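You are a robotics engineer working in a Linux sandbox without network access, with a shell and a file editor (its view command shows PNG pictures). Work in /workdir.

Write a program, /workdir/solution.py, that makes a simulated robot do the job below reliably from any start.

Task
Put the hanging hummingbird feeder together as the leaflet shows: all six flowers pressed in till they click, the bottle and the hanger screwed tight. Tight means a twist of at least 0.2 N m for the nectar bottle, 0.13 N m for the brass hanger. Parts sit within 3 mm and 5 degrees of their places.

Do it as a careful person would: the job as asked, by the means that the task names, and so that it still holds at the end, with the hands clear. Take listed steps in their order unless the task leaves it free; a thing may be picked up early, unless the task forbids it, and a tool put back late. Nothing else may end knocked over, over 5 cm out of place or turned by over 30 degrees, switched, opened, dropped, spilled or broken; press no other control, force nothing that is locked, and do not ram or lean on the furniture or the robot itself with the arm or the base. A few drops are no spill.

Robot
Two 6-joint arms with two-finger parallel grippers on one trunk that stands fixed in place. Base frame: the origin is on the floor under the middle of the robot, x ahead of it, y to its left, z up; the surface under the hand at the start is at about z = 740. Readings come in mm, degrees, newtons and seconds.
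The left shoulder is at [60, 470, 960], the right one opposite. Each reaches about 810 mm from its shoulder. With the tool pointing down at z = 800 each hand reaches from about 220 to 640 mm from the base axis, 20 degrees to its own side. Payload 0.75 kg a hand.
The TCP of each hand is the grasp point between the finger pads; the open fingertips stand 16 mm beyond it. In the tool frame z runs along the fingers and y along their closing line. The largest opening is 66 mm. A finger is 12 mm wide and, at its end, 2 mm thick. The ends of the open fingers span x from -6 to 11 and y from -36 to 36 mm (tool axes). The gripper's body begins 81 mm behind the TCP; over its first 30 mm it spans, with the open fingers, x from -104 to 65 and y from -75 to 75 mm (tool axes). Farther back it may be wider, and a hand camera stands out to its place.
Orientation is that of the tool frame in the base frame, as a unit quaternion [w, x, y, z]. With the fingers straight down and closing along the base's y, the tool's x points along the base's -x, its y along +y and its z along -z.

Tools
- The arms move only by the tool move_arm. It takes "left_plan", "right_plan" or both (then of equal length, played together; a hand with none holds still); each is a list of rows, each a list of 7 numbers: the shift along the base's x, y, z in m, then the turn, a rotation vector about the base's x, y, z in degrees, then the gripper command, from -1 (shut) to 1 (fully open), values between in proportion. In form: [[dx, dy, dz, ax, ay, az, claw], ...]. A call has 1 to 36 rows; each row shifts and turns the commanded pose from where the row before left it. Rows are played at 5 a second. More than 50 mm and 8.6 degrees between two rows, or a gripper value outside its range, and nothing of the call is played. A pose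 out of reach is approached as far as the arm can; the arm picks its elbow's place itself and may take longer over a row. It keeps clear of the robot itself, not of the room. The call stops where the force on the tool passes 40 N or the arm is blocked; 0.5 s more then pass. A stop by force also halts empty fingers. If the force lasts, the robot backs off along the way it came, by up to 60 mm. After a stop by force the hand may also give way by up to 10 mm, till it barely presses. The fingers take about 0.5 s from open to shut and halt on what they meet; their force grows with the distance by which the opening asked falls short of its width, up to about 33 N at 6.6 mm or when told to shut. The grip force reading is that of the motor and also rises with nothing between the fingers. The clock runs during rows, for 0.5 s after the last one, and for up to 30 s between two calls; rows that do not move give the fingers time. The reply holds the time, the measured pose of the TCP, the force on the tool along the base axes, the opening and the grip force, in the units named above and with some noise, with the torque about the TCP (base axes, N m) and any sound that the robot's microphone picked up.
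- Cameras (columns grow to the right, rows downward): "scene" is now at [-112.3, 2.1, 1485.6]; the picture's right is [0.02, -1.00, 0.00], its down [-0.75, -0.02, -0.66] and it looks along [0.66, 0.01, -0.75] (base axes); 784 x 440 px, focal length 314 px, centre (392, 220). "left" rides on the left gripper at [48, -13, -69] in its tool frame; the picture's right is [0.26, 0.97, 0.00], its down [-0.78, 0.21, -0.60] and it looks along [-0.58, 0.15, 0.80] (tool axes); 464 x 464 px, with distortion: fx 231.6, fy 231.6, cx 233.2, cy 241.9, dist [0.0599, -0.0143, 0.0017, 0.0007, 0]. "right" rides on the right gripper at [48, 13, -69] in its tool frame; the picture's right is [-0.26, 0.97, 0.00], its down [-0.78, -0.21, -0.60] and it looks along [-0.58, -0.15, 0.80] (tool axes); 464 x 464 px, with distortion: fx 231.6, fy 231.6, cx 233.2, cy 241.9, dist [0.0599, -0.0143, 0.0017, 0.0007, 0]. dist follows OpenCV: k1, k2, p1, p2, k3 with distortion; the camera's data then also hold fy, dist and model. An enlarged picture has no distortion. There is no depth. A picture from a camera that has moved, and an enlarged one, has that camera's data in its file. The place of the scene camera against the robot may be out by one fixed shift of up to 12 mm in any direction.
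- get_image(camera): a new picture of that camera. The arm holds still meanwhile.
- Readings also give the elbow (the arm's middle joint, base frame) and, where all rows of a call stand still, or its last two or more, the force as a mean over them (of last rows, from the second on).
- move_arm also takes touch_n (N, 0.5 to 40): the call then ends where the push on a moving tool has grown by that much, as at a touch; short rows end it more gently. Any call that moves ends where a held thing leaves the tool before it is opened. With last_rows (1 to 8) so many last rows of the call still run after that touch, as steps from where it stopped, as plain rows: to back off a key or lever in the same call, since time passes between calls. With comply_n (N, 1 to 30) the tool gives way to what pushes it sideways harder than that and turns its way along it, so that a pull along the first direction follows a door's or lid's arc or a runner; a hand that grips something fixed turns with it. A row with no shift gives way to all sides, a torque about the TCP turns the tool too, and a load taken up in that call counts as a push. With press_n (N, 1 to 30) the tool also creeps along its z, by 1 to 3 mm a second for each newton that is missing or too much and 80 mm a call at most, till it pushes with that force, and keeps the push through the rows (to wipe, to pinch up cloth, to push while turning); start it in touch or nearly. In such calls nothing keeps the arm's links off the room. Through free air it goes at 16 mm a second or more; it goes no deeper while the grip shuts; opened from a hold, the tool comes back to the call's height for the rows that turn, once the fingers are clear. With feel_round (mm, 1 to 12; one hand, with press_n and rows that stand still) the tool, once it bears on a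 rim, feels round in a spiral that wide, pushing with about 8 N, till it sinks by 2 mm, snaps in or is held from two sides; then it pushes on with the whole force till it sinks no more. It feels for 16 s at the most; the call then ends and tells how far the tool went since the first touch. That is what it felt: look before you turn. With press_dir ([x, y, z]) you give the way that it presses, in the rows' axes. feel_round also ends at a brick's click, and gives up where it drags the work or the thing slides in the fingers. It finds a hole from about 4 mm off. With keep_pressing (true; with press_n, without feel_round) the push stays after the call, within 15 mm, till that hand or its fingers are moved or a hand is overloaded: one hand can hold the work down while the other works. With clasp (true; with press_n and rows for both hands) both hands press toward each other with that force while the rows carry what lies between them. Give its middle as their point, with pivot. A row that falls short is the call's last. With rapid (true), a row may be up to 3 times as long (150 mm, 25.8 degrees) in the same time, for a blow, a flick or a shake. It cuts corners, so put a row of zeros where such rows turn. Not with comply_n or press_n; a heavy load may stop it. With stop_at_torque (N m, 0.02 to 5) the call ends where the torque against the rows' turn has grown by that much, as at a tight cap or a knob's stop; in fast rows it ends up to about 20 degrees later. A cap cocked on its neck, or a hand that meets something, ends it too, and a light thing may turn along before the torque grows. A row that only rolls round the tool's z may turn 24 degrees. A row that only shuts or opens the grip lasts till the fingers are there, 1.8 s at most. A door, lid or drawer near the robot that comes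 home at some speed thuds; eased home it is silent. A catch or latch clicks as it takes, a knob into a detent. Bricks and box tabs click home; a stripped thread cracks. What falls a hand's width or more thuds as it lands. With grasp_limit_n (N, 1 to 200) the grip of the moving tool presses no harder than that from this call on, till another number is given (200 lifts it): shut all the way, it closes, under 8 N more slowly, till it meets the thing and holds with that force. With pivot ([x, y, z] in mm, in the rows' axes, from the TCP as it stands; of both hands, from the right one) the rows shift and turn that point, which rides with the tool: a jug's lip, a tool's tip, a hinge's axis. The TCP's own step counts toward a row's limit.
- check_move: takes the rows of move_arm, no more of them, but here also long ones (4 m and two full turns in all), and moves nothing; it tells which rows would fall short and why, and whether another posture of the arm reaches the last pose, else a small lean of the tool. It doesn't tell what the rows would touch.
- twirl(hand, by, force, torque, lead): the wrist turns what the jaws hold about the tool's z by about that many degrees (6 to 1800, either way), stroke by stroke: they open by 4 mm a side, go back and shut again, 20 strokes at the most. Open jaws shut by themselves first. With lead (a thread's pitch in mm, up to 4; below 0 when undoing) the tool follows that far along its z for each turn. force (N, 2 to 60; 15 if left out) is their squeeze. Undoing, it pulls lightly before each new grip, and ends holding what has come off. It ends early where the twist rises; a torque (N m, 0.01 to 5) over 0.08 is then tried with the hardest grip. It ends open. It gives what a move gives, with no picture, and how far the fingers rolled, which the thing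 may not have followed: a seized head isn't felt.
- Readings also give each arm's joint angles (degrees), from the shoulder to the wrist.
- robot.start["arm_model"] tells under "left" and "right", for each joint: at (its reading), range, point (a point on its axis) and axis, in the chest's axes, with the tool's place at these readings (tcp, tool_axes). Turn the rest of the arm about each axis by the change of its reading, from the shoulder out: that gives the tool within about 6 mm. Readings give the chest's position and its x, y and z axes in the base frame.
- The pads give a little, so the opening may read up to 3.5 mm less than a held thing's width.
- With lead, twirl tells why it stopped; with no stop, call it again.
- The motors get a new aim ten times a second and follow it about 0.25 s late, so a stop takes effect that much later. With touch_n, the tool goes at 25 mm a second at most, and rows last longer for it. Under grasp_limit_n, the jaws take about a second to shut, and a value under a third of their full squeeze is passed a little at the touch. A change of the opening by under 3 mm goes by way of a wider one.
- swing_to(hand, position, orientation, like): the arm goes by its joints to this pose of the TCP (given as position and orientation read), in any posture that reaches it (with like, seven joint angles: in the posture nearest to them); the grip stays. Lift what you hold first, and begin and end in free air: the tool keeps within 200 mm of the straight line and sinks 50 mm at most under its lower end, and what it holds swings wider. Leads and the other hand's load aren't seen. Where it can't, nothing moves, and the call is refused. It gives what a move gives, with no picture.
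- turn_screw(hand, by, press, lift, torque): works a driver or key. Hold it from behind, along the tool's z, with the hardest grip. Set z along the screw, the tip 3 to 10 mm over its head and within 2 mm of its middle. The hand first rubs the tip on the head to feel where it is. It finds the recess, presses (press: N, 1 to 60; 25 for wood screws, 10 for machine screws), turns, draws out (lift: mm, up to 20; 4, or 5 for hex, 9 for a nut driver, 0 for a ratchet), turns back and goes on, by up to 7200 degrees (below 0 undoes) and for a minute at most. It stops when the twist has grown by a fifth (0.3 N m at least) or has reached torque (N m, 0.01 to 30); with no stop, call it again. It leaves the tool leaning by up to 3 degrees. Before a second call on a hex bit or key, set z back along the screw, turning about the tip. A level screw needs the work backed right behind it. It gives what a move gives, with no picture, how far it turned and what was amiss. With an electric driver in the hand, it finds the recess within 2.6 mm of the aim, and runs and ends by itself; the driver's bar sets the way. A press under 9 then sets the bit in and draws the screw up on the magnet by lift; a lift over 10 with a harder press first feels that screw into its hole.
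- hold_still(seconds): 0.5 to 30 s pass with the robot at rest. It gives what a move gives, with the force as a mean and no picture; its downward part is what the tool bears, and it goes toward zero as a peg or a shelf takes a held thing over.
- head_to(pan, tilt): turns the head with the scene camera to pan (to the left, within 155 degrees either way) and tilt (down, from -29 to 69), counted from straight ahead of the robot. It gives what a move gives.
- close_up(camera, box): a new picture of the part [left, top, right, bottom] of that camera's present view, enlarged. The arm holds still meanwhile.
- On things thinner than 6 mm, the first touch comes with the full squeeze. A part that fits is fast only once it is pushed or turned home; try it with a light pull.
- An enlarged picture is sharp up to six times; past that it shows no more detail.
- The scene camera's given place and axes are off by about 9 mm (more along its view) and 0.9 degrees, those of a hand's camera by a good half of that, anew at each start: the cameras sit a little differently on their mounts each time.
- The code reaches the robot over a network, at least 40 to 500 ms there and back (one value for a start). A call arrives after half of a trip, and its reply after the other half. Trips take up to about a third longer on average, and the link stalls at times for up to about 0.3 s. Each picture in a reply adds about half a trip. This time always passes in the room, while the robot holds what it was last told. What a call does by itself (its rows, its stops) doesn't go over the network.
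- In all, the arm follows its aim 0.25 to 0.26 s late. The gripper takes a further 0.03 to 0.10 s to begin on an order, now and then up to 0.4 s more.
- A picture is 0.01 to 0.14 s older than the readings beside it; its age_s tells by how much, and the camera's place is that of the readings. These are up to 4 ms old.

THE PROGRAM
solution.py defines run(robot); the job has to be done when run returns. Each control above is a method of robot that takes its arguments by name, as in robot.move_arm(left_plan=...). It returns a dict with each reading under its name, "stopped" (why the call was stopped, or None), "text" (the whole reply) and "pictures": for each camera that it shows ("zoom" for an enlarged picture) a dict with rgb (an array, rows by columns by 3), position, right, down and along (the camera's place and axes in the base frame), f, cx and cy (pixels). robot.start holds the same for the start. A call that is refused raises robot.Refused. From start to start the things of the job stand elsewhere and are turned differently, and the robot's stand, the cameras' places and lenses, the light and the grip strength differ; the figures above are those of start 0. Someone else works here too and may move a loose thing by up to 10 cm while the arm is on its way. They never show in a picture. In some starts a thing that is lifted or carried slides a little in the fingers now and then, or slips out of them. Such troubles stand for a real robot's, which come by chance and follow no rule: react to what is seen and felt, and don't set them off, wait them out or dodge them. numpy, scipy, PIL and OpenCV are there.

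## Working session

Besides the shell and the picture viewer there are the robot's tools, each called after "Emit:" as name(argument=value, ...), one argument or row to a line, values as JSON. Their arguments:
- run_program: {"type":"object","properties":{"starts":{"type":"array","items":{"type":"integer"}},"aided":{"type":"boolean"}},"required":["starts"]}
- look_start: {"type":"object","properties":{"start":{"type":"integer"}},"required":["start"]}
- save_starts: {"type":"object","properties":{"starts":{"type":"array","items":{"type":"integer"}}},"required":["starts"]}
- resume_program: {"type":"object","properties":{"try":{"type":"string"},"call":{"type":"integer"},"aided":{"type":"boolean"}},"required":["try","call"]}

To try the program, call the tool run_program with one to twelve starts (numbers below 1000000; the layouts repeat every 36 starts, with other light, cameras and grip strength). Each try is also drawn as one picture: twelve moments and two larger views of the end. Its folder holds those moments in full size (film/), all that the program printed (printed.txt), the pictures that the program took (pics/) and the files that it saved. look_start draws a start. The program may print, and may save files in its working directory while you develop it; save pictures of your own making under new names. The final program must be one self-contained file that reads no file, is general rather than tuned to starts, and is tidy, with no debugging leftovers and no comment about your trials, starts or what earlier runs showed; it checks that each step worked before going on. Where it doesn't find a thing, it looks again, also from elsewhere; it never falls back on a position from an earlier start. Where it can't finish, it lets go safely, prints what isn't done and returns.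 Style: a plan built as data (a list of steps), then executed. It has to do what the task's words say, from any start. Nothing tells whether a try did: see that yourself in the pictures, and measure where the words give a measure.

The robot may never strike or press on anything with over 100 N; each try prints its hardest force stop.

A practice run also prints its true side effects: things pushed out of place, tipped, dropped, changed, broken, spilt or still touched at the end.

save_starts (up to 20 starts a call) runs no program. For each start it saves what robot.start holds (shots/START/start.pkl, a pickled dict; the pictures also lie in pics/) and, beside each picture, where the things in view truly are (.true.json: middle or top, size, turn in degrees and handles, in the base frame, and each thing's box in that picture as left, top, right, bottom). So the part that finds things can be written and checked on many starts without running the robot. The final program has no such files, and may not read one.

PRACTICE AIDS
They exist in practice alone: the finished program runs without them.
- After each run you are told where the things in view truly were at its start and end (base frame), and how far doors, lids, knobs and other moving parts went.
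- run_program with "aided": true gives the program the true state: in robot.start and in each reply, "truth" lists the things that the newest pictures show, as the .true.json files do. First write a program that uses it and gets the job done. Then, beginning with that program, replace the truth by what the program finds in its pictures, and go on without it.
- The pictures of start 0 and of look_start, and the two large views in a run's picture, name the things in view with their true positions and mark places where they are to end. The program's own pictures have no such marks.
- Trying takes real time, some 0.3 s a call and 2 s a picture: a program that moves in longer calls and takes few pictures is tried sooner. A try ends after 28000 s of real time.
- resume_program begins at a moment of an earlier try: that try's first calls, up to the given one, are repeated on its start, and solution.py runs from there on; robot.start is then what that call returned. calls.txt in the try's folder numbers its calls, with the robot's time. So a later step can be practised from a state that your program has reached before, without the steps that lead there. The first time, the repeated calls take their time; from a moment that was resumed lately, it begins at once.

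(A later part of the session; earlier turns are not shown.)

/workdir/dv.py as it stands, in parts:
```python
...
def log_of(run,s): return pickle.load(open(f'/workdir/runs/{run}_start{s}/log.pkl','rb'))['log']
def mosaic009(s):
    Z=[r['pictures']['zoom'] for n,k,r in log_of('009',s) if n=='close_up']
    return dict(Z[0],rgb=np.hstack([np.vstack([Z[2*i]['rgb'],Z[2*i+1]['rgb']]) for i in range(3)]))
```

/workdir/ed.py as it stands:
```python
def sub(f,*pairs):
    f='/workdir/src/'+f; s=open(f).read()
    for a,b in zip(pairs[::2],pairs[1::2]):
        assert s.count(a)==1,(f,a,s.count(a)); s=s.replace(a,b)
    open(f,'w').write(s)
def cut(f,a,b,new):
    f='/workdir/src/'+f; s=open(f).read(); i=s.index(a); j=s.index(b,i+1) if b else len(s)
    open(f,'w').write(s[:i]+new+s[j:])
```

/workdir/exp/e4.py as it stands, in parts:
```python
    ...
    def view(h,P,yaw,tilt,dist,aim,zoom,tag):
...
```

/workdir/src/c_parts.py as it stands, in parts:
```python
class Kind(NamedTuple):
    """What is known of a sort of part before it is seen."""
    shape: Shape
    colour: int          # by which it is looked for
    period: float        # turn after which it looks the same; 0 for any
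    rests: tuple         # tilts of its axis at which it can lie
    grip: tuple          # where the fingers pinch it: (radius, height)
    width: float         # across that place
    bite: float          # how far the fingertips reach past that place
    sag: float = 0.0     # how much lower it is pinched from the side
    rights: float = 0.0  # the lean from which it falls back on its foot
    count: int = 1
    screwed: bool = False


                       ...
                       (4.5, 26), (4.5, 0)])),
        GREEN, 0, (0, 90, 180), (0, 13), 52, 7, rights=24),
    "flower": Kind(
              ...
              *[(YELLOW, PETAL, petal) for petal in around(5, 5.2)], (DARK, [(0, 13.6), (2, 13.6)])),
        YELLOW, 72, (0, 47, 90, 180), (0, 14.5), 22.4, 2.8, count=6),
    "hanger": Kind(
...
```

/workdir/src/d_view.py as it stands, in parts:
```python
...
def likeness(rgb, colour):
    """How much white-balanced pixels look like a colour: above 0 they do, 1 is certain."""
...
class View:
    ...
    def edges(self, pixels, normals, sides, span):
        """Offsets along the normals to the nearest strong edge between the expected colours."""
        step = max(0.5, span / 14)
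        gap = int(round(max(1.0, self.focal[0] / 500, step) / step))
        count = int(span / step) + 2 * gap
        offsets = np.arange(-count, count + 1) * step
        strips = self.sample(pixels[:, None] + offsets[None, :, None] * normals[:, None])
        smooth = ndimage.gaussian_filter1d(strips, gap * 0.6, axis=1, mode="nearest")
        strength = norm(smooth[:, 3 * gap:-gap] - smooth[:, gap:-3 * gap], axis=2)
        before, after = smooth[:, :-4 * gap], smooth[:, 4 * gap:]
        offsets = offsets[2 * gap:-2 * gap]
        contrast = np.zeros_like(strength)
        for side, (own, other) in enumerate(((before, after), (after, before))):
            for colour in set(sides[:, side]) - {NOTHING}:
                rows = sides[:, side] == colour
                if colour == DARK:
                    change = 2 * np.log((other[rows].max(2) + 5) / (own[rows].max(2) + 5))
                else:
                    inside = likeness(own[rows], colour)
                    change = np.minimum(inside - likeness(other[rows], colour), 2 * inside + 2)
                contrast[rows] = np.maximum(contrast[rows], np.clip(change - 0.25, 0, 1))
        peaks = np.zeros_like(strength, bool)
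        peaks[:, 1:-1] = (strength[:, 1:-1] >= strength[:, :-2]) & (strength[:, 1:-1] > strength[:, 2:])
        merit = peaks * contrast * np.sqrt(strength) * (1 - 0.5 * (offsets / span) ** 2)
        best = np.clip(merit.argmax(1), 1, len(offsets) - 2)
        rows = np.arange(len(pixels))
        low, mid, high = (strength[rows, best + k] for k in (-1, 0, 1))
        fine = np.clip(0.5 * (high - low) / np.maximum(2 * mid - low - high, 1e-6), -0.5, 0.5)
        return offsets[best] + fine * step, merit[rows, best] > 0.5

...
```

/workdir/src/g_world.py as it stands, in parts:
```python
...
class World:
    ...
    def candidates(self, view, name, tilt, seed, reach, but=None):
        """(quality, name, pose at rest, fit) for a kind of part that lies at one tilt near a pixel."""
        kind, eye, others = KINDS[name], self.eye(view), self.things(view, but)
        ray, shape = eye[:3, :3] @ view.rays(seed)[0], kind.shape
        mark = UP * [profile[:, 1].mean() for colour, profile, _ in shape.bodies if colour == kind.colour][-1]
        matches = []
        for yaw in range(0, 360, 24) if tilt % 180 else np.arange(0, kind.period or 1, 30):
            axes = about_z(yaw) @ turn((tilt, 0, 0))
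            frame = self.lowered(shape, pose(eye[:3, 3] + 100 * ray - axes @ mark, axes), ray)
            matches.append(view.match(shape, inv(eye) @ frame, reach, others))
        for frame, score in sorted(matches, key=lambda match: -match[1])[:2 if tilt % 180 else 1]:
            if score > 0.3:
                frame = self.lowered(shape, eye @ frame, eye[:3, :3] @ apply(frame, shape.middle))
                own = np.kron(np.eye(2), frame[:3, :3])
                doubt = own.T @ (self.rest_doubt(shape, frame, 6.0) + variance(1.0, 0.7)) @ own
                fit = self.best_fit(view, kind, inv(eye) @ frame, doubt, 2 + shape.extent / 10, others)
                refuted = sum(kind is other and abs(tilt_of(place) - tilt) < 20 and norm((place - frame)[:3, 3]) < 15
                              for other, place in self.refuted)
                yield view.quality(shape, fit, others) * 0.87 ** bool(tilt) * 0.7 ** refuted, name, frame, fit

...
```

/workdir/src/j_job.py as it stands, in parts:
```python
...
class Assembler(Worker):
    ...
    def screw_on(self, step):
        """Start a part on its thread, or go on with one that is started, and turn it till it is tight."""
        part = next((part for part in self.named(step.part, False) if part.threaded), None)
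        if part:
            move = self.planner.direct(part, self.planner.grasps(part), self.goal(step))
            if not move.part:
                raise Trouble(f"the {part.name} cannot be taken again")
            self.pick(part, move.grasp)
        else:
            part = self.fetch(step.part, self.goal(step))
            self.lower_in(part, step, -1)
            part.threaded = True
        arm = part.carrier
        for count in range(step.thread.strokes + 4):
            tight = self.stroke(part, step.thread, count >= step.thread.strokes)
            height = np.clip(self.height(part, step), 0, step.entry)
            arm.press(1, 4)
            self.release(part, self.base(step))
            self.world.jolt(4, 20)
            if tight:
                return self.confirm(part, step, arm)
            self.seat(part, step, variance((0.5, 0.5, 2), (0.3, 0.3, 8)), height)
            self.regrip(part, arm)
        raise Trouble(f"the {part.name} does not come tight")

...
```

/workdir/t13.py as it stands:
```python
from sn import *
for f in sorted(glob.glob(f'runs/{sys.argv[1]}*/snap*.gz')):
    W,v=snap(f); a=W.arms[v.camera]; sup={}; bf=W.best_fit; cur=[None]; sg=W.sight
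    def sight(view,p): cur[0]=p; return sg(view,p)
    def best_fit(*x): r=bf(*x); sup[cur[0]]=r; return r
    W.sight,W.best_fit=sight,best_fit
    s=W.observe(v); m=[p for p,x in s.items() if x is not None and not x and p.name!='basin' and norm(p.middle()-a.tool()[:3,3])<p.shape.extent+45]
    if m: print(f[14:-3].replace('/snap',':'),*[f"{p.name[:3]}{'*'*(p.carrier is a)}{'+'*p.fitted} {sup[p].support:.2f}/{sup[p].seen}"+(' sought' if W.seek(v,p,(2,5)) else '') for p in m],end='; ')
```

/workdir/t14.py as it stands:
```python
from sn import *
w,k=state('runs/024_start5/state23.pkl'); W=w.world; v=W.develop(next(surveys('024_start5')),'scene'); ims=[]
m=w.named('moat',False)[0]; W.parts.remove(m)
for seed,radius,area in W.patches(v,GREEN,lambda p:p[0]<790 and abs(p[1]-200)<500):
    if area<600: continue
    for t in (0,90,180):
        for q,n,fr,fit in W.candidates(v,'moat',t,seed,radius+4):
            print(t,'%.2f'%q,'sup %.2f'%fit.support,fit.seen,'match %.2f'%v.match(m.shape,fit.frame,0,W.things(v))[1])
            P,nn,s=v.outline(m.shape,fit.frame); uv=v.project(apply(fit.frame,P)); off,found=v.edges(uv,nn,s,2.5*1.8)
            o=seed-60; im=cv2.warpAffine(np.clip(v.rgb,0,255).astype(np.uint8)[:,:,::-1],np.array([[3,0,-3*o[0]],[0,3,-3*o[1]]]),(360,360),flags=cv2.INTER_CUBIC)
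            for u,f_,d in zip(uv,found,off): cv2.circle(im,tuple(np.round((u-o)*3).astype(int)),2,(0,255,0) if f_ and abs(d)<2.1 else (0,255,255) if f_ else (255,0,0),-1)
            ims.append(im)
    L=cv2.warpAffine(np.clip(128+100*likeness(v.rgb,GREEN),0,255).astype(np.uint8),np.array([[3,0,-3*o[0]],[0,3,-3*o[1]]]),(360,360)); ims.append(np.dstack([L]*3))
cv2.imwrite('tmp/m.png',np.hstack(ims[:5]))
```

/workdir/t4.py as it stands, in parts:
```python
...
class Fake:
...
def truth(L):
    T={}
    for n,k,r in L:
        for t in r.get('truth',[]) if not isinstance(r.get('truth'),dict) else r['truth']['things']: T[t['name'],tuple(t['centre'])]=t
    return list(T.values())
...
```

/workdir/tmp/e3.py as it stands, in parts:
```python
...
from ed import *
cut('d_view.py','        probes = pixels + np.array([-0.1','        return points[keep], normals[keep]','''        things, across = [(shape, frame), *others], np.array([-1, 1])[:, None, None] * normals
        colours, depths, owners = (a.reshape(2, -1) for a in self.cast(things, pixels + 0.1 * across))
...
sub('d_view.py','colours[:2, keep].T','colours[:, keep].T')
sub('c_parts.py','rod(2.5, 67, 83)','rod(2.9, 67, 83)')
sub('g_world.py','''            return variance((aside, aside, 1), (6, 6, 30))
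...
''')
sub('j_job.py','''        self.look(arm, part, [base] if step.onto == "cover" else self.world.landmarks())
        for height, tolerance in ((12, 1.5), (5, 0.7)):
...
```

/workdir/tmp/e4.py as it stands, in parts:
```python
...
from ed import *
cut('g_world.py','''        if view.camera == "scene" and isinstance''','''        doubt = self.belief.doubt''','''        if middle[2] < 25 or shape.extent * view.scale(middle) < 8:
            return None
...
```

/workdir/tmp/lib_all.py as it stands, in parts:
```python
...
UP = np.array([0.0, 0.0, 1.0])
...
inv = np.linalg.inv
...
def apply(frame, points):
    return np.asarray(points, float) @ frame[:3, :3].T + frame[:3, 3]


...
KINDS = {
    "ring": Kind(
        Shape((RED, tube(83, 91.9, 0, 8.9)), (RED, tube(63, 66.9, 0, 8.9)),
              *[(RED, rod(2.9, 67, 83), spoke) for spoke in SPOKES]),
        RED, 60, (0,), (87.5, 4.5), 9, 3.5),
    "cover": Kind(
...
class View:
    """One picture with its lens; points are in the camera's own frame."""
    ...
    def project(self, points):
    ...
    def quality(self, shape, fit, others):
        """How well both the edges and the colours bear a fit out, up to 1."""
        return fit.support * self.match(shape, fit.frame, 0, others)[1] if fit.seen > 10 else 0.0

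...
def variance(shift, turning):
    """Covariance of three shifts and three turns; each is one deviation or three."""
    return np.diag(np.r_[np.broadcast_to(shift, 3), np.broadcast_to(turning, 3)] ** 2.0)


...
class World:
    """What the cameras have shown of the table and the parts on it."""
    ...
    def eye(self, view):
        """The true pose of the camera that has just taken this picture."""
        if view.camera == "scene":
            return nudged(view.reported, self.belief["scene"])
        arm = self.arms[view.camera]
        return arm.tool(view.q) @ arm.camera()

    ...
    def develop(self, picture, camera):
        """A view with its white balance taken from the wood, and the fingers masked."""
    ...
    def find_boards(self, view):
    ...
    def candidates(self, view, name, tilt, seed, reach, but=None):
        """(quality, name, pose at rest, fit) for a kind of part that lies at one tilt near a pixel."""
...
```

View /workdir/tmp/m.png

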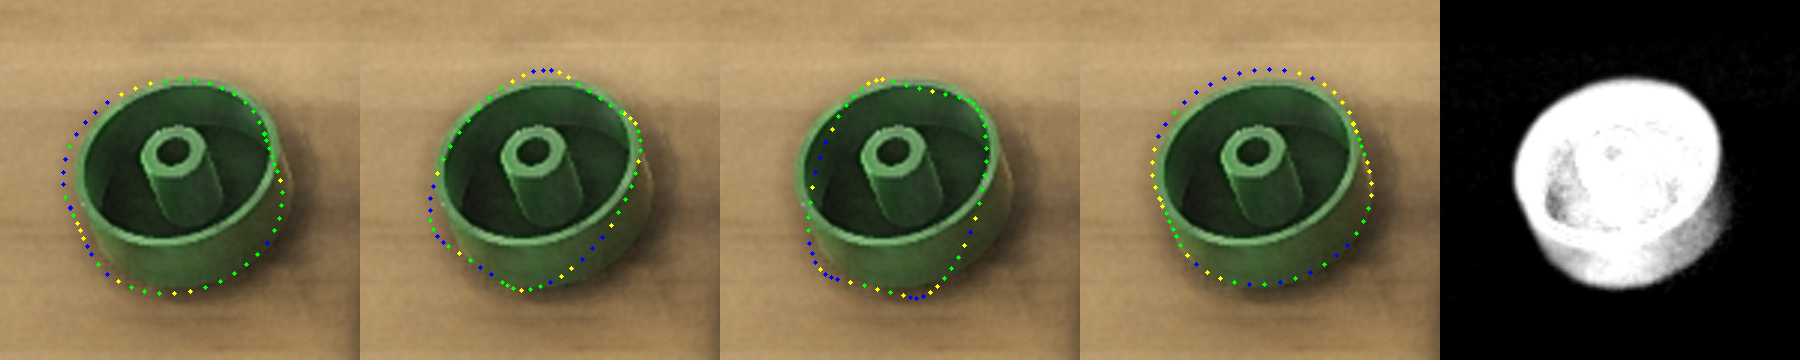

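```bash
cd /workdir; cat t4.py; python3 -c "import dv"; (python3 t4.py > tmp/t4a.txt 2>&1); python3 - <<'E'
import sys; sys.path.insert(0,'/workdir')
from ed import *
sub('d_view.py','inside = likeness(own[rows], colour)','inside = np.minimum(likeness(own[rows], colour), 1.4)')
E
python3 t14.py; python3 t4.py > tmp/t4b.txt 2>&1; cut -c1-250 tmp/t4a.txt; echo; cut -c1-250 tmp/t4b.txt; python3 t13.py 024
```

```text
from dv import *
import time,lib_all
class Fake:
    def __init__(s,L): s.start=L[0][2]
def truth(L):
    T={}
    for n,k,r in L:
        for t in r.get('truth',[]) if not isinstance(r.get('truth'),dict) else r['truth']['things']: T[t['name'],tuple(t['centre'])]=t
    return list(T.values())
def errs(W,T):
    o=[]
    for p in W.parts:
        t=min((t for t in T if p.name in t['name']),key=lambda t:norm(p.middle()-t['centre']))
        o.append(f"{p.name[:3]} {np.round(p.middle()-t['centre']).astype(int).tolist()} {tilt_of(p.frame()):.0f}/{t['tilt']}".replace(', ',','))
    return ' | '.join(o)
if __name__=='__main__':
  ims=[]
  for s in map(int,sys.argv[1:]):
    L=log_of('009',s); T=truth(L); W=World(Fake(L)); t0=time.time()
    Q=[]; ad=W.adopt
    def adopt(view,name,rest,fit):
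        r=ad(view,name,rest,fit)
        if r: Q.append(f'{name[:3]} {fit.support:.2f}*{view.match(KINDS[name].shape,fit.frame,0,W.things(view,W.parts[-1]))[1]:.2f}')
        return r
    W.adopt=adopt
    v=W.develop(mosaic009(s),'scene'); W.find_boards(v); t1=time.time(); W.detect(v)
    print(s,W.gains['scene'],[(np.round(b.top[:3,3]).tolist(),round(heading(b.top[:3,0]))) for b in W.slabs[::3]],len(W.slabs),'t',round(t1-t0,1),round(time.time()-t1,1),W.missing()); print(*Q)
    ims.append(cv2.resize(overlay(v,W.things(v))[100:750,300:1900],None,fx=.6,fy=.6,interpolation=cv2.INTER_AREA))
    t0=time.time()
    for n,k,r in L:
        if n=='move_arm':
            for a in W.arms.values(): a.read(r)
        if n=='get_image' and k['camera']!='scene':
            a=W.arms[k['camera']]; u=W.develop(r['pictures'][a.hand],a.hand); f=W.find_fingers(a,u)
            print(a.hand[0],int(f),''.join({True:p.name[0].upper(),False:p.name[0],None:'.'}[None if x is None else bool(x)] for p,x in W.observe(u).items()),end='  ')
    print('\n',errs(W,T),round(time.time()-t0,1)); print([W.belief[b].round(1).tolist() for b in('scene',('left','joints'),('right','joints'))])
  montage(ims,2,'tmp/m.png')
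0 0.54 sup 0.60 33 match 0.89
90 0.37 sup 0.48 27 match 0.89
90 0.36 sup 0.47 26 match 0.88
180 0.29 sup 0.36 20 match 0.91
Traceback (most recent call last):
  File "/workdir/t4.py", line 37, in <module>
    montage(ims,2,'tmp/m.png')
    ~~~~~~~^^^^^^^^^^^^^^^^^^^
  File "/workdir/montage.py", line 3, in montage
    h=max(i.shape[0] for i in ims); w=max(i.shape[1] for i in ims)
ValueError: max() iterable argument is empty

Traceback (most recent call last):
  File "/workdir/t4.py", line 37, in <module>
    montage(ims,2,'tmp/m.png')
    ~~~~~~~^^^^^^^^^^^^^^^^^^^
  File "/workdir/montage.py", line 3, in montage
    h=max(i.shape[0] for i in ims); w=max(i.shape[1] for i in ims)
ValueError: max() iterable argument is empty
1:239 bot 0.44/34; 1:241 bot 0.16/16; 1:79 cov* 0.32/33 sought; 10:182 flo* 0.48/12 sought; 10:263 flo* 0.43/16; 10:491 bot+ 0.95/39 sought; 10:527 moa+ 0.46/18; 10:617 han 0.40/29 sought; 15:113 flo 0.45/18 sought; 5:173 flo 0.00/0; 5:222 flo* 0.33/8; 5:224 flo* 0.42/14; 5:499 han* 0.12/4 sought; 5:538 moa+ 0.44/22 sought; 5:620 han 0.46/23 sought; 
```

```bash
cd /workdir; python3 - <<'E'
import sys; sys.path.insert(0,'/workdir')
from ed import *
sub('c_parts.py','GREEN, 0, (0, 90, 180)','GREEN, 0, (0, 180, 90)','(0, 47, 90, 180)','(0, 47, 180, 90)','# tilts of its axis at which it can lie','# tilts of its axis at which it can lie, the likeliest first')
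sub('g_world.py','''                yield view.quality(shape, fit, others) * 0.87 ** bool(tilt) * 0.7 ** refuted, name, frame, fit''','''                odds = 0.87 ** kind.rests.index(tilt) * 0.7 ** refuted
                yield view.quality(shape, fit, others) * odds, name, frame, fit''')
sub('j_job.py','variance((0.5, 0.5, 2), (0.3, 0.3, 8))','variance((0.5, 0.5, 2), (0.3, 0.3, 15))')
E
python3 -c "import dv"; (python3 t4.py 0 1 5 7 > tmp/t4a.txt 2>&1 &  python3 t4.py 8 11 12 3 > tmp/t4b.txt 2>&1; wait); cat tmp/t4a.txt tmp/t4b.txt | grep -v '^\[\[\|^[lr] [01]' | sed -E 's/ \[[-0-9,]*\] ([0-9]+\/[0-9]+) \|?/ \1/g; s/\[\(.*\)\]//' | cut -c1-230
```

```text
0 [1.36 1.25 1.14]  6 t 0.7 24.7 []
cov 0.96*0.93 bas 0.93*0.80 bot 0.84*0.88 rin 0.78*0.82 moa 0.72*0.90 flo 0.97*0.90 flo 0.94*0.92 flo 0.93*0.92 flo 0.91*0.92 flo 0.91*0.91 flo 0.85*0.92 han 0.88*0.65
 cov 7/7 bas 0/0 bot 0/0 rin 0/0 moa 0/0 flo 0/0 flo 0/0 flo 0/0 flo 0/0 flo 0/0 flo 0/0 han 0/03.6
1 [1.11 1.11 0.99]  6 t 0.7 19.1 []
cov 0.98*0.92 bot 0.87*0.90 rin 0.77*0.86 bas 0.86*0.71 moa 0.70*0.93 flo 0.91*0.90 flo 0.88*0.92 flo 0.90*0.90 flo 0.87*0.90 flo 0.84*0.90 flo 0.85*0.86 han 0.86*0.79
 cov 8/8 bot 0/0 rin 1/0 bas 0/0 moa 6/0 flo 2/0 flo 0/0 flo 0/0 flo 0/0 flo 0/0 flo 0/0 han 0/04.6
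5 [1.22 1.18 1.07]  6 t 0.7 14.2 []
bot 0.89*0.91 cov 0.73*0.89 rin 0.73*0.85 bas 0.65*0.64 moa 0.59*0.89 flo 0.96*0.90 flo 0.94*0.90 flo 0.94*0.91 flo 0.96*0.88 flo 0.85*0.92 flo 0.83*0.92 han 0.87*0.75
 bot 0/0 cov 1/0 rin 0/0 bas 0/0 moa 0/0 flo 0/0 flo 0/0 flo 0/0 flo 0/0 flo 0/0 flo 0/0 han 3/03.4
7 [1.23 1.24 1.22]  6 t 0.7 24.5 []
bot 0.91*0.89 cov 0.81*0.93 rin 0.79*0.86 bas 0.81*0.73 moa 0.63*0.91 flo 0.96*0.91 flo 0.90*0.91 flo 0.85*0.91 flo 0.83*0.91 flo 0.81*0.90 flo 0.82*0.82 han 0.77*0.70
 bot 0/0 cov 0/0 rin 1/0 bas 0/0 moa 0/0 flo 0/0 flo 0/0 flo 0/0 flo 0/0 flo 0/0 flo 44/47 han 0/02.3
8 [1.19 1.14 1.08]  6 t 0.8 29.4 []
cov 0.67*0.89 rin 0.69*0.76 bas 0.64*0.78 bot 0.60*0.84 moa 0.82*0.94 flo 0.98*0.91 flo 0.98*0.89 flo 0.96*0.89 flo 0.90*0.90 flo 0.89*0.90 flo 0.85*0.91 han 0.82*0.55
 cov 2/0 rin 0/0 bas 0/0 bot 0/0 moa 96/0 flo 0/0 flo 0/0 flo 0/0 flo 0/0 flo 0/0 flo 0/0 han 0/03.2
11 [1.22 1.13 0.96]  6 t 0.6 28.2 []
cov 0.91*0.93 bot 0.83*0.88 rin 0.76*0.84 bas 0.77*0.66 moa 0.69*0.92 flo 0.98*0.92 flo 0.98*0.91 flo 0.94*0.94 flo 0.90*0.92 flo 0.88*0.94 flo 0.81*0.92 han 0.97*0.69
 cov 1/0 bot 0/0 rin 1/0 bas 0/0 moa 0/0 flo 0/0 flo 0/0 flo 0/0 flo 0/0 flo 3/0 flo 0/0 han 107/1114.9
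12 [1.06 1.13 1.06]  6 t 0.7 24.5 []
cov 0.93*0.95 rin 0.76*0.87 bas 0.60*0.59 bot 0.68*0.59 moa 0.55*0.94 flo 0.96*0.93 flo 0.93*0.90 flo 0.91*0.90 flo 0.83*0.91 flo 0.80*0.92 flo 0.97*0.85 han 0.70*0.75
 cov 0/0 rin 1/0 bas 0/0 bot 91/90 moa 0/0 flo 0/0 flo 0/0 flo 0/0 flo 0/0 flo 0/0 flo 48/47 han 0/04.4
Traceback (most recent call last):
  File "/workdir/t4.py", line 19, in <module>
    L=log_of('009',s); T=truth(L); W=World(Fake(L)); t0=time.time()
  File "/workdir/dv.py", line 17, in log_of
    def log_of(run,s): return pickle.load(open(f'/workdir/runs/{run}_start{s}/log.pkl','rb'))['log']
                                          ~~~~^^^^^^^^^^^^^^^^^^^^^^^^^^^^^^^^^^^^^^^^^^^^^^
FileNotFoundError: [Errno 2] No such file or directory: '/workdir/runs/009_start3/log.pkl'
```

```bash
cd /workdir; cat > t15.py <<'E'
from t4 import *
import inspect,textwrap
S=[]
for s in (0,1,5,7,8,11,12):
    L=log_of('009',s); T=truth(L); W=World(Fake(L)); v=W.develop(mosaic009(s),'scene'); W.find_boards(v)
    seeds={}
    for name in ('moat','hanger','cover','flower','bottle','basin'):
        t=[t for t in T if name in t['name']][0]; tilt=min(KINDS[name].rests,key=lambda r:abs(r-t['tilt']))
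        c=v.project(apply(inv(W.eye(v)),np.array(t['centre'],float)+UP*35*(name=='bottle' and not tilt)))
        seeds[name]=(tilt,c)
    S.append((W,v,seeds))
src=textwrap.dedent(inspect.getsource(View.edges))
for label,reps in eval(sys.argv[1]).items():
    t=src
    for a,b in reps: assert a in t,a; t=t.replace(a,b)
    ns={}; exec(t,vars(lib_all),ns); View.edges=ns['edges']; print(label)
    for name in ('moat','hanger','cover','flower','bottle','basin'):
        q=[max([c[3].support for c in W.candidates(v,name,sd[name][0],sd[name][1],25)],default=0) for W,v,sd in S]
        print(f'  {name[:3]} {np.mean(q):.2f}/{min(q):.2f}',end='')
    q=[max([c[3].support for c in W.candidates(v,'moat',90,sd['moat'][1],25)],default=0) for W,v,sd in S]; print(f'  lying moat {np.mean(q):.2f}/{max(q):.2f}',flush=True)
E
python3 t15.py "{'base':[], 'gap900':[('/ 500','/ 900')], 'gap1300':[('/ 500','/ 1300')], 'pow.25':[('np.sqrt(strength)','1.8*strength**.25')], 'g900pow':[('/ 500','/ 900'),('np.sqrt(strength)','1.8*strength**.25')]}"
```

```text
base
  moa 0.63/0.49  han 0.83/0.69  cov 0.85/0.67  flo 0.91/0.81  bot 0.80/0.60  bas 0.75/0.60  lying moat 0.62/0.77
gap900
  moa 0.64/0.49  han 0.95/0.91  cov 0.88/0.68  flo 0.98/0.93  bot 0.85/0.68  bas 0.79/0.62  lying moat 0.59/0.79
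gap1300
  moa 0.72/0.55  han 0.98/0.95  cov 0.88/0.69  flo 1.00/0.98  bot 0.86/0.67  bas 0.79/0.63  lying moat 0.67/0.96
pow.25
  moa 0.64/0.49  han 0.84/0.70  cov 0.85/0.67  flo 0.91/0.81  bot 0.80/0.60  bas 0.75/0.60  lying moat 0.63/0.79
g900pow
  moa 0.64/0.49  han 0.95/0.92  cov 0.88/0.67  flo 0.98/0.95  bot 0.85/0.67  bas 0.78/0.62  lying moat 0.61/0.79
```

```bash
cd /workdir && ls && wc -l src/*.py && cat mk.py && cat sum.sh tv.sh sc.sh
```

```text
an1.py
an2.py
an3.py
an4.py
an5.py
dev.py
dv.py
ed.py
exp
f1.py
f2.py
f3.py
f4.py
f5.py
fitshape.py
lk.py
mk.py
montage.py
pics
runs
sc.sh
shots
show.sh
sn.py
solution.py
src
start0
sum.sh
t1.py
t10.py
t11.py
t12.py
t13.py
t14.py
t15.py
t2.py
t3.py
t4.py
t5.py
t6.py
t7.py
t8.py
t9.py
tmp
tv.sh
  143 src/a_geom.py
  104 src/b_shape.py
   60 src/c_parts.py
  236 src/d_view.py
  104 src/e_belief.py
  143 src/f_arm.py
  394 src/g_world.py
  287 src/h_plan.py
  216 src/i_skills.py
  278 src/j_job.py
 1965 total
import glob,sys
def source(upto='z'): return ''.join(open(f).read() for f in sorted(glob.glob('/workdir/src/*.py')) if f.split('/')[-1][0]<=upto)
if __name__=='__main__':
    s=source()
    for f in sys.argv[1:]: s+='\n\n'+open(f).read()
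    open('/workdir/solution.py','w').write(s)
#!/bin/bash
# sum.sh NNN...: summary lines of the traces
for n in "$@"; do for d in /workdir/runs/${n}_start*; do echo "## $(basename $d)"; grep '^=' $d/trace.txt | cut -c3-230 | awk '/^flower ok/{f=f" "$3; l=$0; next} {if(f){sub(/^flower ok [0-9-]*/,"",l); printf "flowers%s%s; ",f,l; f=""} printf "%s%s",$0,(/ ok /?"; ":"\n")} END{if(f) print "flowers" f}'; done; done
#!/bin/bash
# tv.sh RUN a b [all]: trace between calls a and b
awk -v a=$2 -v b=$3 '{ if (match($0,/[#@][0-9]+/)) n=substr($0,RSTART+1,RLENGTH-1)+0; if (n>=a && n<=b) print }' /workdir/runs/${1/_/_start}/trace.txt | { if [ -z "$4" ]; then grep -v 'move_ [lr] rows [0-9]*  tcp.*open [0-9.]* $'; else cat; fi; } | sed -e "s/'press_n'/p/; s/'feel_round'/feel/; s/move_ //; s/stopped: //; s/ cpu [0-9]*//; s/\.0,/,/g; s/\.0\]/]/g; s/^ *//; s/  */ /g" | cut -c1-${W:-170}
#!/bin/bash
# sc.sh RUN...: the last twists of each screw: force:torque(relative yaw)
for r in "$@"; do echo -n "$r "; awk '/^screw_on/{k=($2=="bottle")?1:2; n=0; m=0; s=0; printf " %s",$2} /^stroke/{s++} /^     twist/{split($5,y,"/"); n++; L[n]=sprintf("p%s:%.0f(%s)",$2,$3*100,y[k]); if($3>m)m=$3} /^     after/{split($3,y,"/"); printf " %ds max %.2f",s,m; for(i=n-3;i<=n;i++) if(i>0) printf " %s",L[i]; printf " -> %s;",y[k]} END{print ""}' /workdir/runs/${r/_/_start}/trace.txt; done
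```

```bash
cd /workdir && cat src/a_geom.py src/b_shape.py src/c_parts.py
```

```text
"""Assembles the hummingbird feeder in the order of its leaflet.

Lengths are in mm and angles in degrees. A pose is a 4 x 4 matrix; a part's own
frame has its origin in the middle of its underside and z along its axis.
"""
import contextlib
import functools
import itertools
from typing import Callable, NamedTuple

import cv2
import numpy as np
from scipy import ndimage
from scipy.spatial.transform import Rotation

HANDS = ("left", "right")
UP = np.array([0.0, 0.0, 1.0])
norm = np.linalg.norm
inv = np.linalg.inv


# ------------------------------------------------------------------ geometry

def turn(vector):
    return Rotation.from_rotvec(np.asarray(vector, float), degrees=True).as_matrix()


def turn_vector(matrix):
    return Rotation.from_matrix(matrix).as_rotvec(degrees=True)


def about_z(angle):
    c, s = np.cos(np.radians(angle)), np.sin(np.radians(angle))
    return np.array([[c, -s, 0], [s, c, 0], [0, 0, 1.0]])


def about_y(angle):
    c, s = np.cos(np.radians(angle)), np.sin(np.radians(angle))
    return np.array([[c, 0, s], [0, 1.0, 0], [-s, 0, c]])


def pose(position=(0, 0, 0), axes=np.eye(3)):
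    result = np.eye(4)
    result[:3, :3], result[:3, 3] = axes, position
    return result


def apply(frame, points):
    return np.asarray(points, float) @ frame[:3, :3].T + frame[:3, 3]


def shifted(frame, offset):
    return pose(frame[:3, 3] + offset, frame[:3, :3])


def nudged(frame, change, about=np.zeros(3)):
    """A frame shifted and turned a little in its own axes, round one of its points."""
    return frame @ pose(about + change[:3], turn(change[3:])) @ pose(-about)


def difference(frame, other, about=np.zeros(3)):
    """The change that nudges frame into other."""
    step = inv(frame) @ other
    return np.r_[apply(step, about) - about, turn_vector(step[:3, :3])]


def blend(frame, other, share):
    return nudged(frame, share * difference(frame, other))


def grid(*axes):
    return np.stack(np.meshgrid(*axes, indexing="ij"), -1)


def unit(vector):
    return vector / np.maximum(norm(vector, axis=-1, keepdims=True), 1e-9)


def heading(vector):
    return float(np.degrees(np.arctan2(vector[1], vector[0])))


def angle_between(a, b):
    return float(np.degrees(np.arctan2(norm(np.cross(a, b)), np.dot(a, b))))


def swing(a, b):
    """The smallest rotation that takes direction a to direction b."""
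    return turn(unit(np.cross(a, b)) * angle_between(a, b))


def tilt_of(frame):
    return angle_between(frame[:3, 2], UP)


def wrap(angle, period=360.0):
    return (angle + period / 2) % period - period / 2


def pointing_down(yaw, tilt=0.0):
    """Tool axes with the camera looking toward yaw and the fingers tilted that way."""
    return about_z(yaw) @ about_y(180.0 - tilt)


class Kinematics:
    """Closed-form model of one arm; all six angles count right-handed."""

    LIMITS = np.array([[-170, 170], [-95, 66], [21, 168], [-170, 170], [12, 122], [-171, 171]])

    def __init__(self, model, chest):
        points = np.array(model["point"], float)
        self.shoulder = points[1] + chest
        upper = points[3] - points[1]
        self.upper = norm(upper)
        self.fore = norm(points[5] - points[3])
        self.hand = norm(np.array(model["tcp"]) - points[5])
        self.kink = angle_between(upper, UP) - model["at"][1]

    def links(self, q):
        """Where the shoulder, the elbow and the wrist are."""
        upper, fore = (about_z(q[0]) @ about_y(q[1] + bend)[:, 2] for bend in (self.kink, q[2]))
        return np.cumsum([self.shoulder, upper * self.upper, fore * self.fore], axis=0)

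    def tool(self, q):
        axes = about_z(q[0]) @ about_y(q[1] + q[2]) @ about_z(q[3]) @ about_y(q[4]) @ about_z(q[5])
        return pose(self.links(q)[2] + axes[:, 2] * self.hand, axes)

    def joints(self, tool):
        wrist = tool[:3, 3] - tool[:3, 2] * self.hand - self.shoulder
        cosine = (wrist @ wrist - self.upper ** 2 - self.fore ** 2) / (2 * self.upper * self.fore)
        bend = np.arccos(np.clip(cosine, -1, 1))
        lean = np.arctan2(norm(wrist[:2]), wrist[2]) - np.arctan2(
            self.fore * np.sin(bend), self.upper + self.fore * cosine)
        bend, lean, waist = np.degrees(bend), np.degrees(lean), heading(wrist)
        m = (about_z(waist) @ about_y(lean + bend)).T @ tool[:3, :3]
        return np.array([waist, lean - self.kink, bend + self.kink, heading(m[:, 2]),
                         np.degrees(np.arccos(np.clip(m[2, 2], -1, 1))),
                         heading([-m[2, 0], m[2, 1]])])

    def slack(self, q):
        """Degrees left to the nearest joint limit; below zero the pose is out of reach."""
        return float(np.min([q - self.LIMITS[:, 0], self.LIMITS[:, 1] - q]))


# -------------------------------------------------------------------- shapes

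NOTHING, RED, YELLOW, GREEN, WHITE, DARK = range(6)


class Shape:
    """A part as a set of turned bodies: (colour, profile of (radius, height), own pose).

    A dark body is the mouth of a hole: it shows from above even if it lies a little sunk.
    """

    def __init__(self, *bodies):
        self.bodies = [(colour, np.array(profile, float), where[0] if where else np.eye(4))
                       for colour, profile, *where in bodies]
        circle = np.array([about_z(a)[:, 0] for a in range(0, 360, 15)])
        self.hull = np.concatenate([apply(where, circle * r + UP * z)
                                    for _, profile, where in self.bodies for r, z in profile])
        self.hull = np.unique(self.hull.round(3), axis=0)
        self.balls = [(apply(where, UP * profile[:, 1].mean()),
                       norm(profile - (0, profile[:, 1].mean()), axis=1).max() + 0.1)
                      for _, profile, where in self.bodies]
        self.height = self.hull[:, 2].max()
        self.radius = norm(self.hull[:, :2], axis=1).max()
        self.middle = UP * self.height / 2
        self.extent = norm(self.hull - self.middle, axis=1).max()
        self.colours = {colour for colour, _, _ in self.bodies}

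    def cast(self, eye, rays):
        """Colour and distance of what each ray from the eye meets first."""
        colours, depths = np.full(len(rays), NOTHING), np.full(len(rays), np.inf)
        for (colour, profile, where), (middle, size) in zip(self.bodies, self.balls):
            near = np.flatnonzero((middle - eye) @ (middle - eye) - (rays @ (middle - eye)) ** 2 < size ** 2)
            if len(near) == 0:
                continue
            o, d = (eye - where[:3, 3]) @ where[:3, :3], rays[near] @ where[:3, :3]
            start, span = profile[:-1], np.diff(profile, axis=0)
            nr, nz = unit(span)[:, 1], -unit(span)[:, 0]
            u, v = nr * start[:, 0] + nz * (start[:, 1] - o[2]), nz * d[:, 2:]
            a, b, c = (d[:, :2] ** 2).sum(1)[:, None], (d[:, :2] @ o[:2])[:, None], o[:2] @ o[:2]
            root = nr ** 4 * (b * b - a * c) + nr ** 2 * (2 * b * u * v + a * u * u + c * v * v)
            with np.errstate(invalid="ignore", divide="ignore"):
                for sign in (-1, 1):
                    t = (sign * np.sqrt(root) - nr ** 2 * b - u * v) / (nr ** 2 * a - v * v)
                    dr = np.sqrt(a * t * t + 2 * b * t + c) - start[:, 0]
                    dz = o[2] + t * d[:, 2:] - start[:, 1]
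                    along = (dr * span[:, 0] + dz * span[:, 1]) / (span ** 2).sum(1)
                    hit = (t > 0) & (abs(along - 0.5) <= 0.5) & (abs(nr * dr + nz * dz) < 0.01)
                    t = np.where(hit, t, np.inf).min(1)
                    first = t < depths[near]
                    if colour == DARK:
                        first = (t < depths[near] + 9) & (d[:, 2] < -0.4)
                    colours[near[first]], depths[near[first]] = colour, t[first]
        return colours, depths

    def contour(self, eye, spacing):
        """Points and tangents on all rims and grazed flanks, hidden ones included."""
        points, tangents = [], []
        for _, profile, where in self.bodies:
            o, spots, ways = apply(inv(where), eye), [], []
            for r, z in dict.fromkeys((r, z) for r, z in profile.round(6).tolist() if r > 0):
                a = np.linspace(0, 2 * np.pi, int(np.clip(6.3 * r / spacing, 16, 120)), False)
                spots.append(np.c_[r * np.cos(a), r * np.sin(a), 0 * a + z])
                ways.append(np.c_[-np.sin(a), np.cos(a), 0 * a])
            for (r, z), (dr, dz) in zip(profile.tolist(), np.diff(profile, axis=0).tolist()):
                lever, reach = dz * r - dr * (z - o[2]), dz * np.hypot(o[0], o[1])
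                count = int(min(np.hypot(dr, dz) / spacing + 0.5, 30))
                if abs(lever) >= abs(reach) or count == 0:
                    continue
                share = (np.arange(count)[:, None] + 0.5) / count
                for side in (-1, 1):
                    out = about_z(heading(o) + side * np.degrees(np.arccos(lever / reach)))[:, 0]
                    spots.append(out * (r + share * dr) + UP * (z + share * dz))
                    ways.append(np.tile(unit(out * dr + UP * dz), (count, 1)))
            points.append(apply(where, np.concatenate(spots)))
            tangents.append(np.concatenate(ways) @ where[:3, :3].T)
        return np.concatenate(points), np.concatenate(tangents)

    def distance(self, points):
        """From each point to the surface; below zero inside."""
        least = np.full(len(points), np.inf)
        for _, profile, where in self.bodies:
            local = apply(inv(where), points)
            offset = np.c_[norm(local[:, :2], axis=1), local[:, 2]][:, None] - profile[:-1]
            span = np.diff(profile, axis=0)
            along = np.clip((offset * span).sum(2) / (span ** 2).sum(1), 0, 1)
            gap = norm(offset - along[..., None] * span, axis=2).min(1)
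            level = offset[..., 1] / np.where(span[:, 1] == 0, 1e-9, span[:, 1])
            crossed = (level >= 0) & (level < 1) & (level * span[:, 0] > offset[..., 0])
            least = np.minimum(least, np.where(crossed.sum(1) % 2, -gap, gap))
        return least


def rod(radius, bottom, top):
    return [(0, bottom), (radius, bottom), (radius, top), (0, top)]


def tube(inner, outer, bottom, top):
    return [(inner, bottom), (outer, bottom), (outer, top), (inner, top), (inner, bottom)]


def around(count, radius, height=0.0):
    return [pose((0, 0, height), about_z(360 * k / count)) @ pose((0, radius, 0)) for k in range(count)]



class Kind(NamedTuple):
    """What is known of a sort of part before it is seen."""
    shape: Shape
    colour: int          # by which it is looked for
    period: float        # turn after which it looks the same; 0 for any
    rests: tuple         # tilts of its axis at which it can lie, the likeliest first
    grip: tuple          # where the fingers pinch it: (radius, height)
    width: float         # across that place
    bite: float          # how far the fingertips reach past that place
    sag: float = 0.0     # how much lower it is pinched from the side
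    rights: float = 0.0  # the lean from which it falls back on its foot
    count: int = 1
    screwed: bool = False


PORTS = around(6, 43.7, 5.0)
EYELET = [(10.9 + 2.2 * np.cos(a), 2.2 * np.sin(a)) for a in np.linspace(0, 2 * np.pi, 9)]
PETAL = [(0, 10.4), (6.4, 10.4), (6.5, 16.7), (5.5, 18), (0, 18)]
SPOKES = [spoke @ pose(axes=turn((-90, 0, 0))) for spoke in around(6, 0.0, 4.3)]
KINDS = {
    "ring": Kind(
        Shape((RED, tube(83, 91.9, 0, 8.9)), (RED, tube(63, 66.9, 0, 8.9)),
              *[(RED, rod(2.9, 67, 83), spoke) for spoke in SPOKES]),
        RED, 60, (0,), (87.5, 4.5), 9, 3.5),
    "cover": Kind(
        Shape((RED, [(17.4, 0), (63, 0), (63, 5), (22.8, 5), (22.8, 18.4), (17.4, 18.4), (17.4, 0)]),
              *[(DARK, [(0, 0.05), (4.2, 0.05)], port) for port in PORTS]),
        RED, 60, (0,), (0, 12.5), 45.6, 4.5),
    "basin": Kind(
        Shape((WHITE, [(0, 0), (67, 0), (67, 11.8), (62.3, 11.8), (60.1, 31.8), (56.5, 31.8),
                       (56.5, 10), (0, 10)]),
              (RED, tube(12.5, 16.4, 10, 48))),
        RED, 0, (0,), (0, 39), 32.8, 8),
    "bottle": Kind(
        Shape((WHITE, rod(11.9, 0, 12.7)), (RED, rod(21.2, 12.7, 15.8)),
              (WHITE, [(0, 15.8), (20.2, 15.8), (25.8, 25), (29, 34), (29, 111.8), (0, 111.8)]),
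              (RED, rod(3.7, 125.9, 152)), (YELLOW, rod(3.7, 152, 162)),
              (RED, [(0, 111.8), (29, 111.8), (29, 122.9), (26.5, 125.9), (0, 125.9)])),
        RED, 0, (0, 90), (0, 110), 58, 10, sag=22, screwed=True),
    "moat": Kind(
        Shape((GREEN, [(4.5, 0), (26, 0), (26, 22.2), (24, 22.2), (24, 3.2), (8, 3.2), (8, 26),
                       (4.5, 26), (4.5, 0)])),
        GREEN, 0, (0, 180, 90), (0, 13), 52, 7, rights=24),
    "flower": Kind(
        Shape((YELLOW, [(0, 0), (2.7, 0), (3.6, 1.5), (3.6, 10.4), (0, 10.4)]),
              *[(YELLOW, PETAL, petal) for petal in around(5, 5.2)], (DARK, [(0, 13.6), (2, 13.6)])),
        YELLOW, 72, (0, 47, 180, 90), (0, 14.5), 22.4, 2.8, count=6),
    "hanger": Kind(
        Shape((YELLOW, [(0, 0), (13, 0), (13, 14.7), (12, 16.7), (0, 16.7)]),
              (YELLOW, EYELET, pose((0, 0, 28.4), turn((90, 0, 0))))),
        YELLOW, 180, (0, 111), (0, 9), 26, 5, rights=24, screwed=True),
}

TABLE = 740.0
WORKSPACE = np.array([[205.0, -430.0], [790.0, 790.0]])
FINGER_EDGE = np.array([[-16.5, 3.9, -24], [-2.2, 0, 16], [7.6, 0, 16], [7.6, 2.3, 16], [13.8, 14.9, -14]])
FINGERTIP = np.array([2.0, 0.0, 16.0])
WIDE_OPEN = 66.0
```

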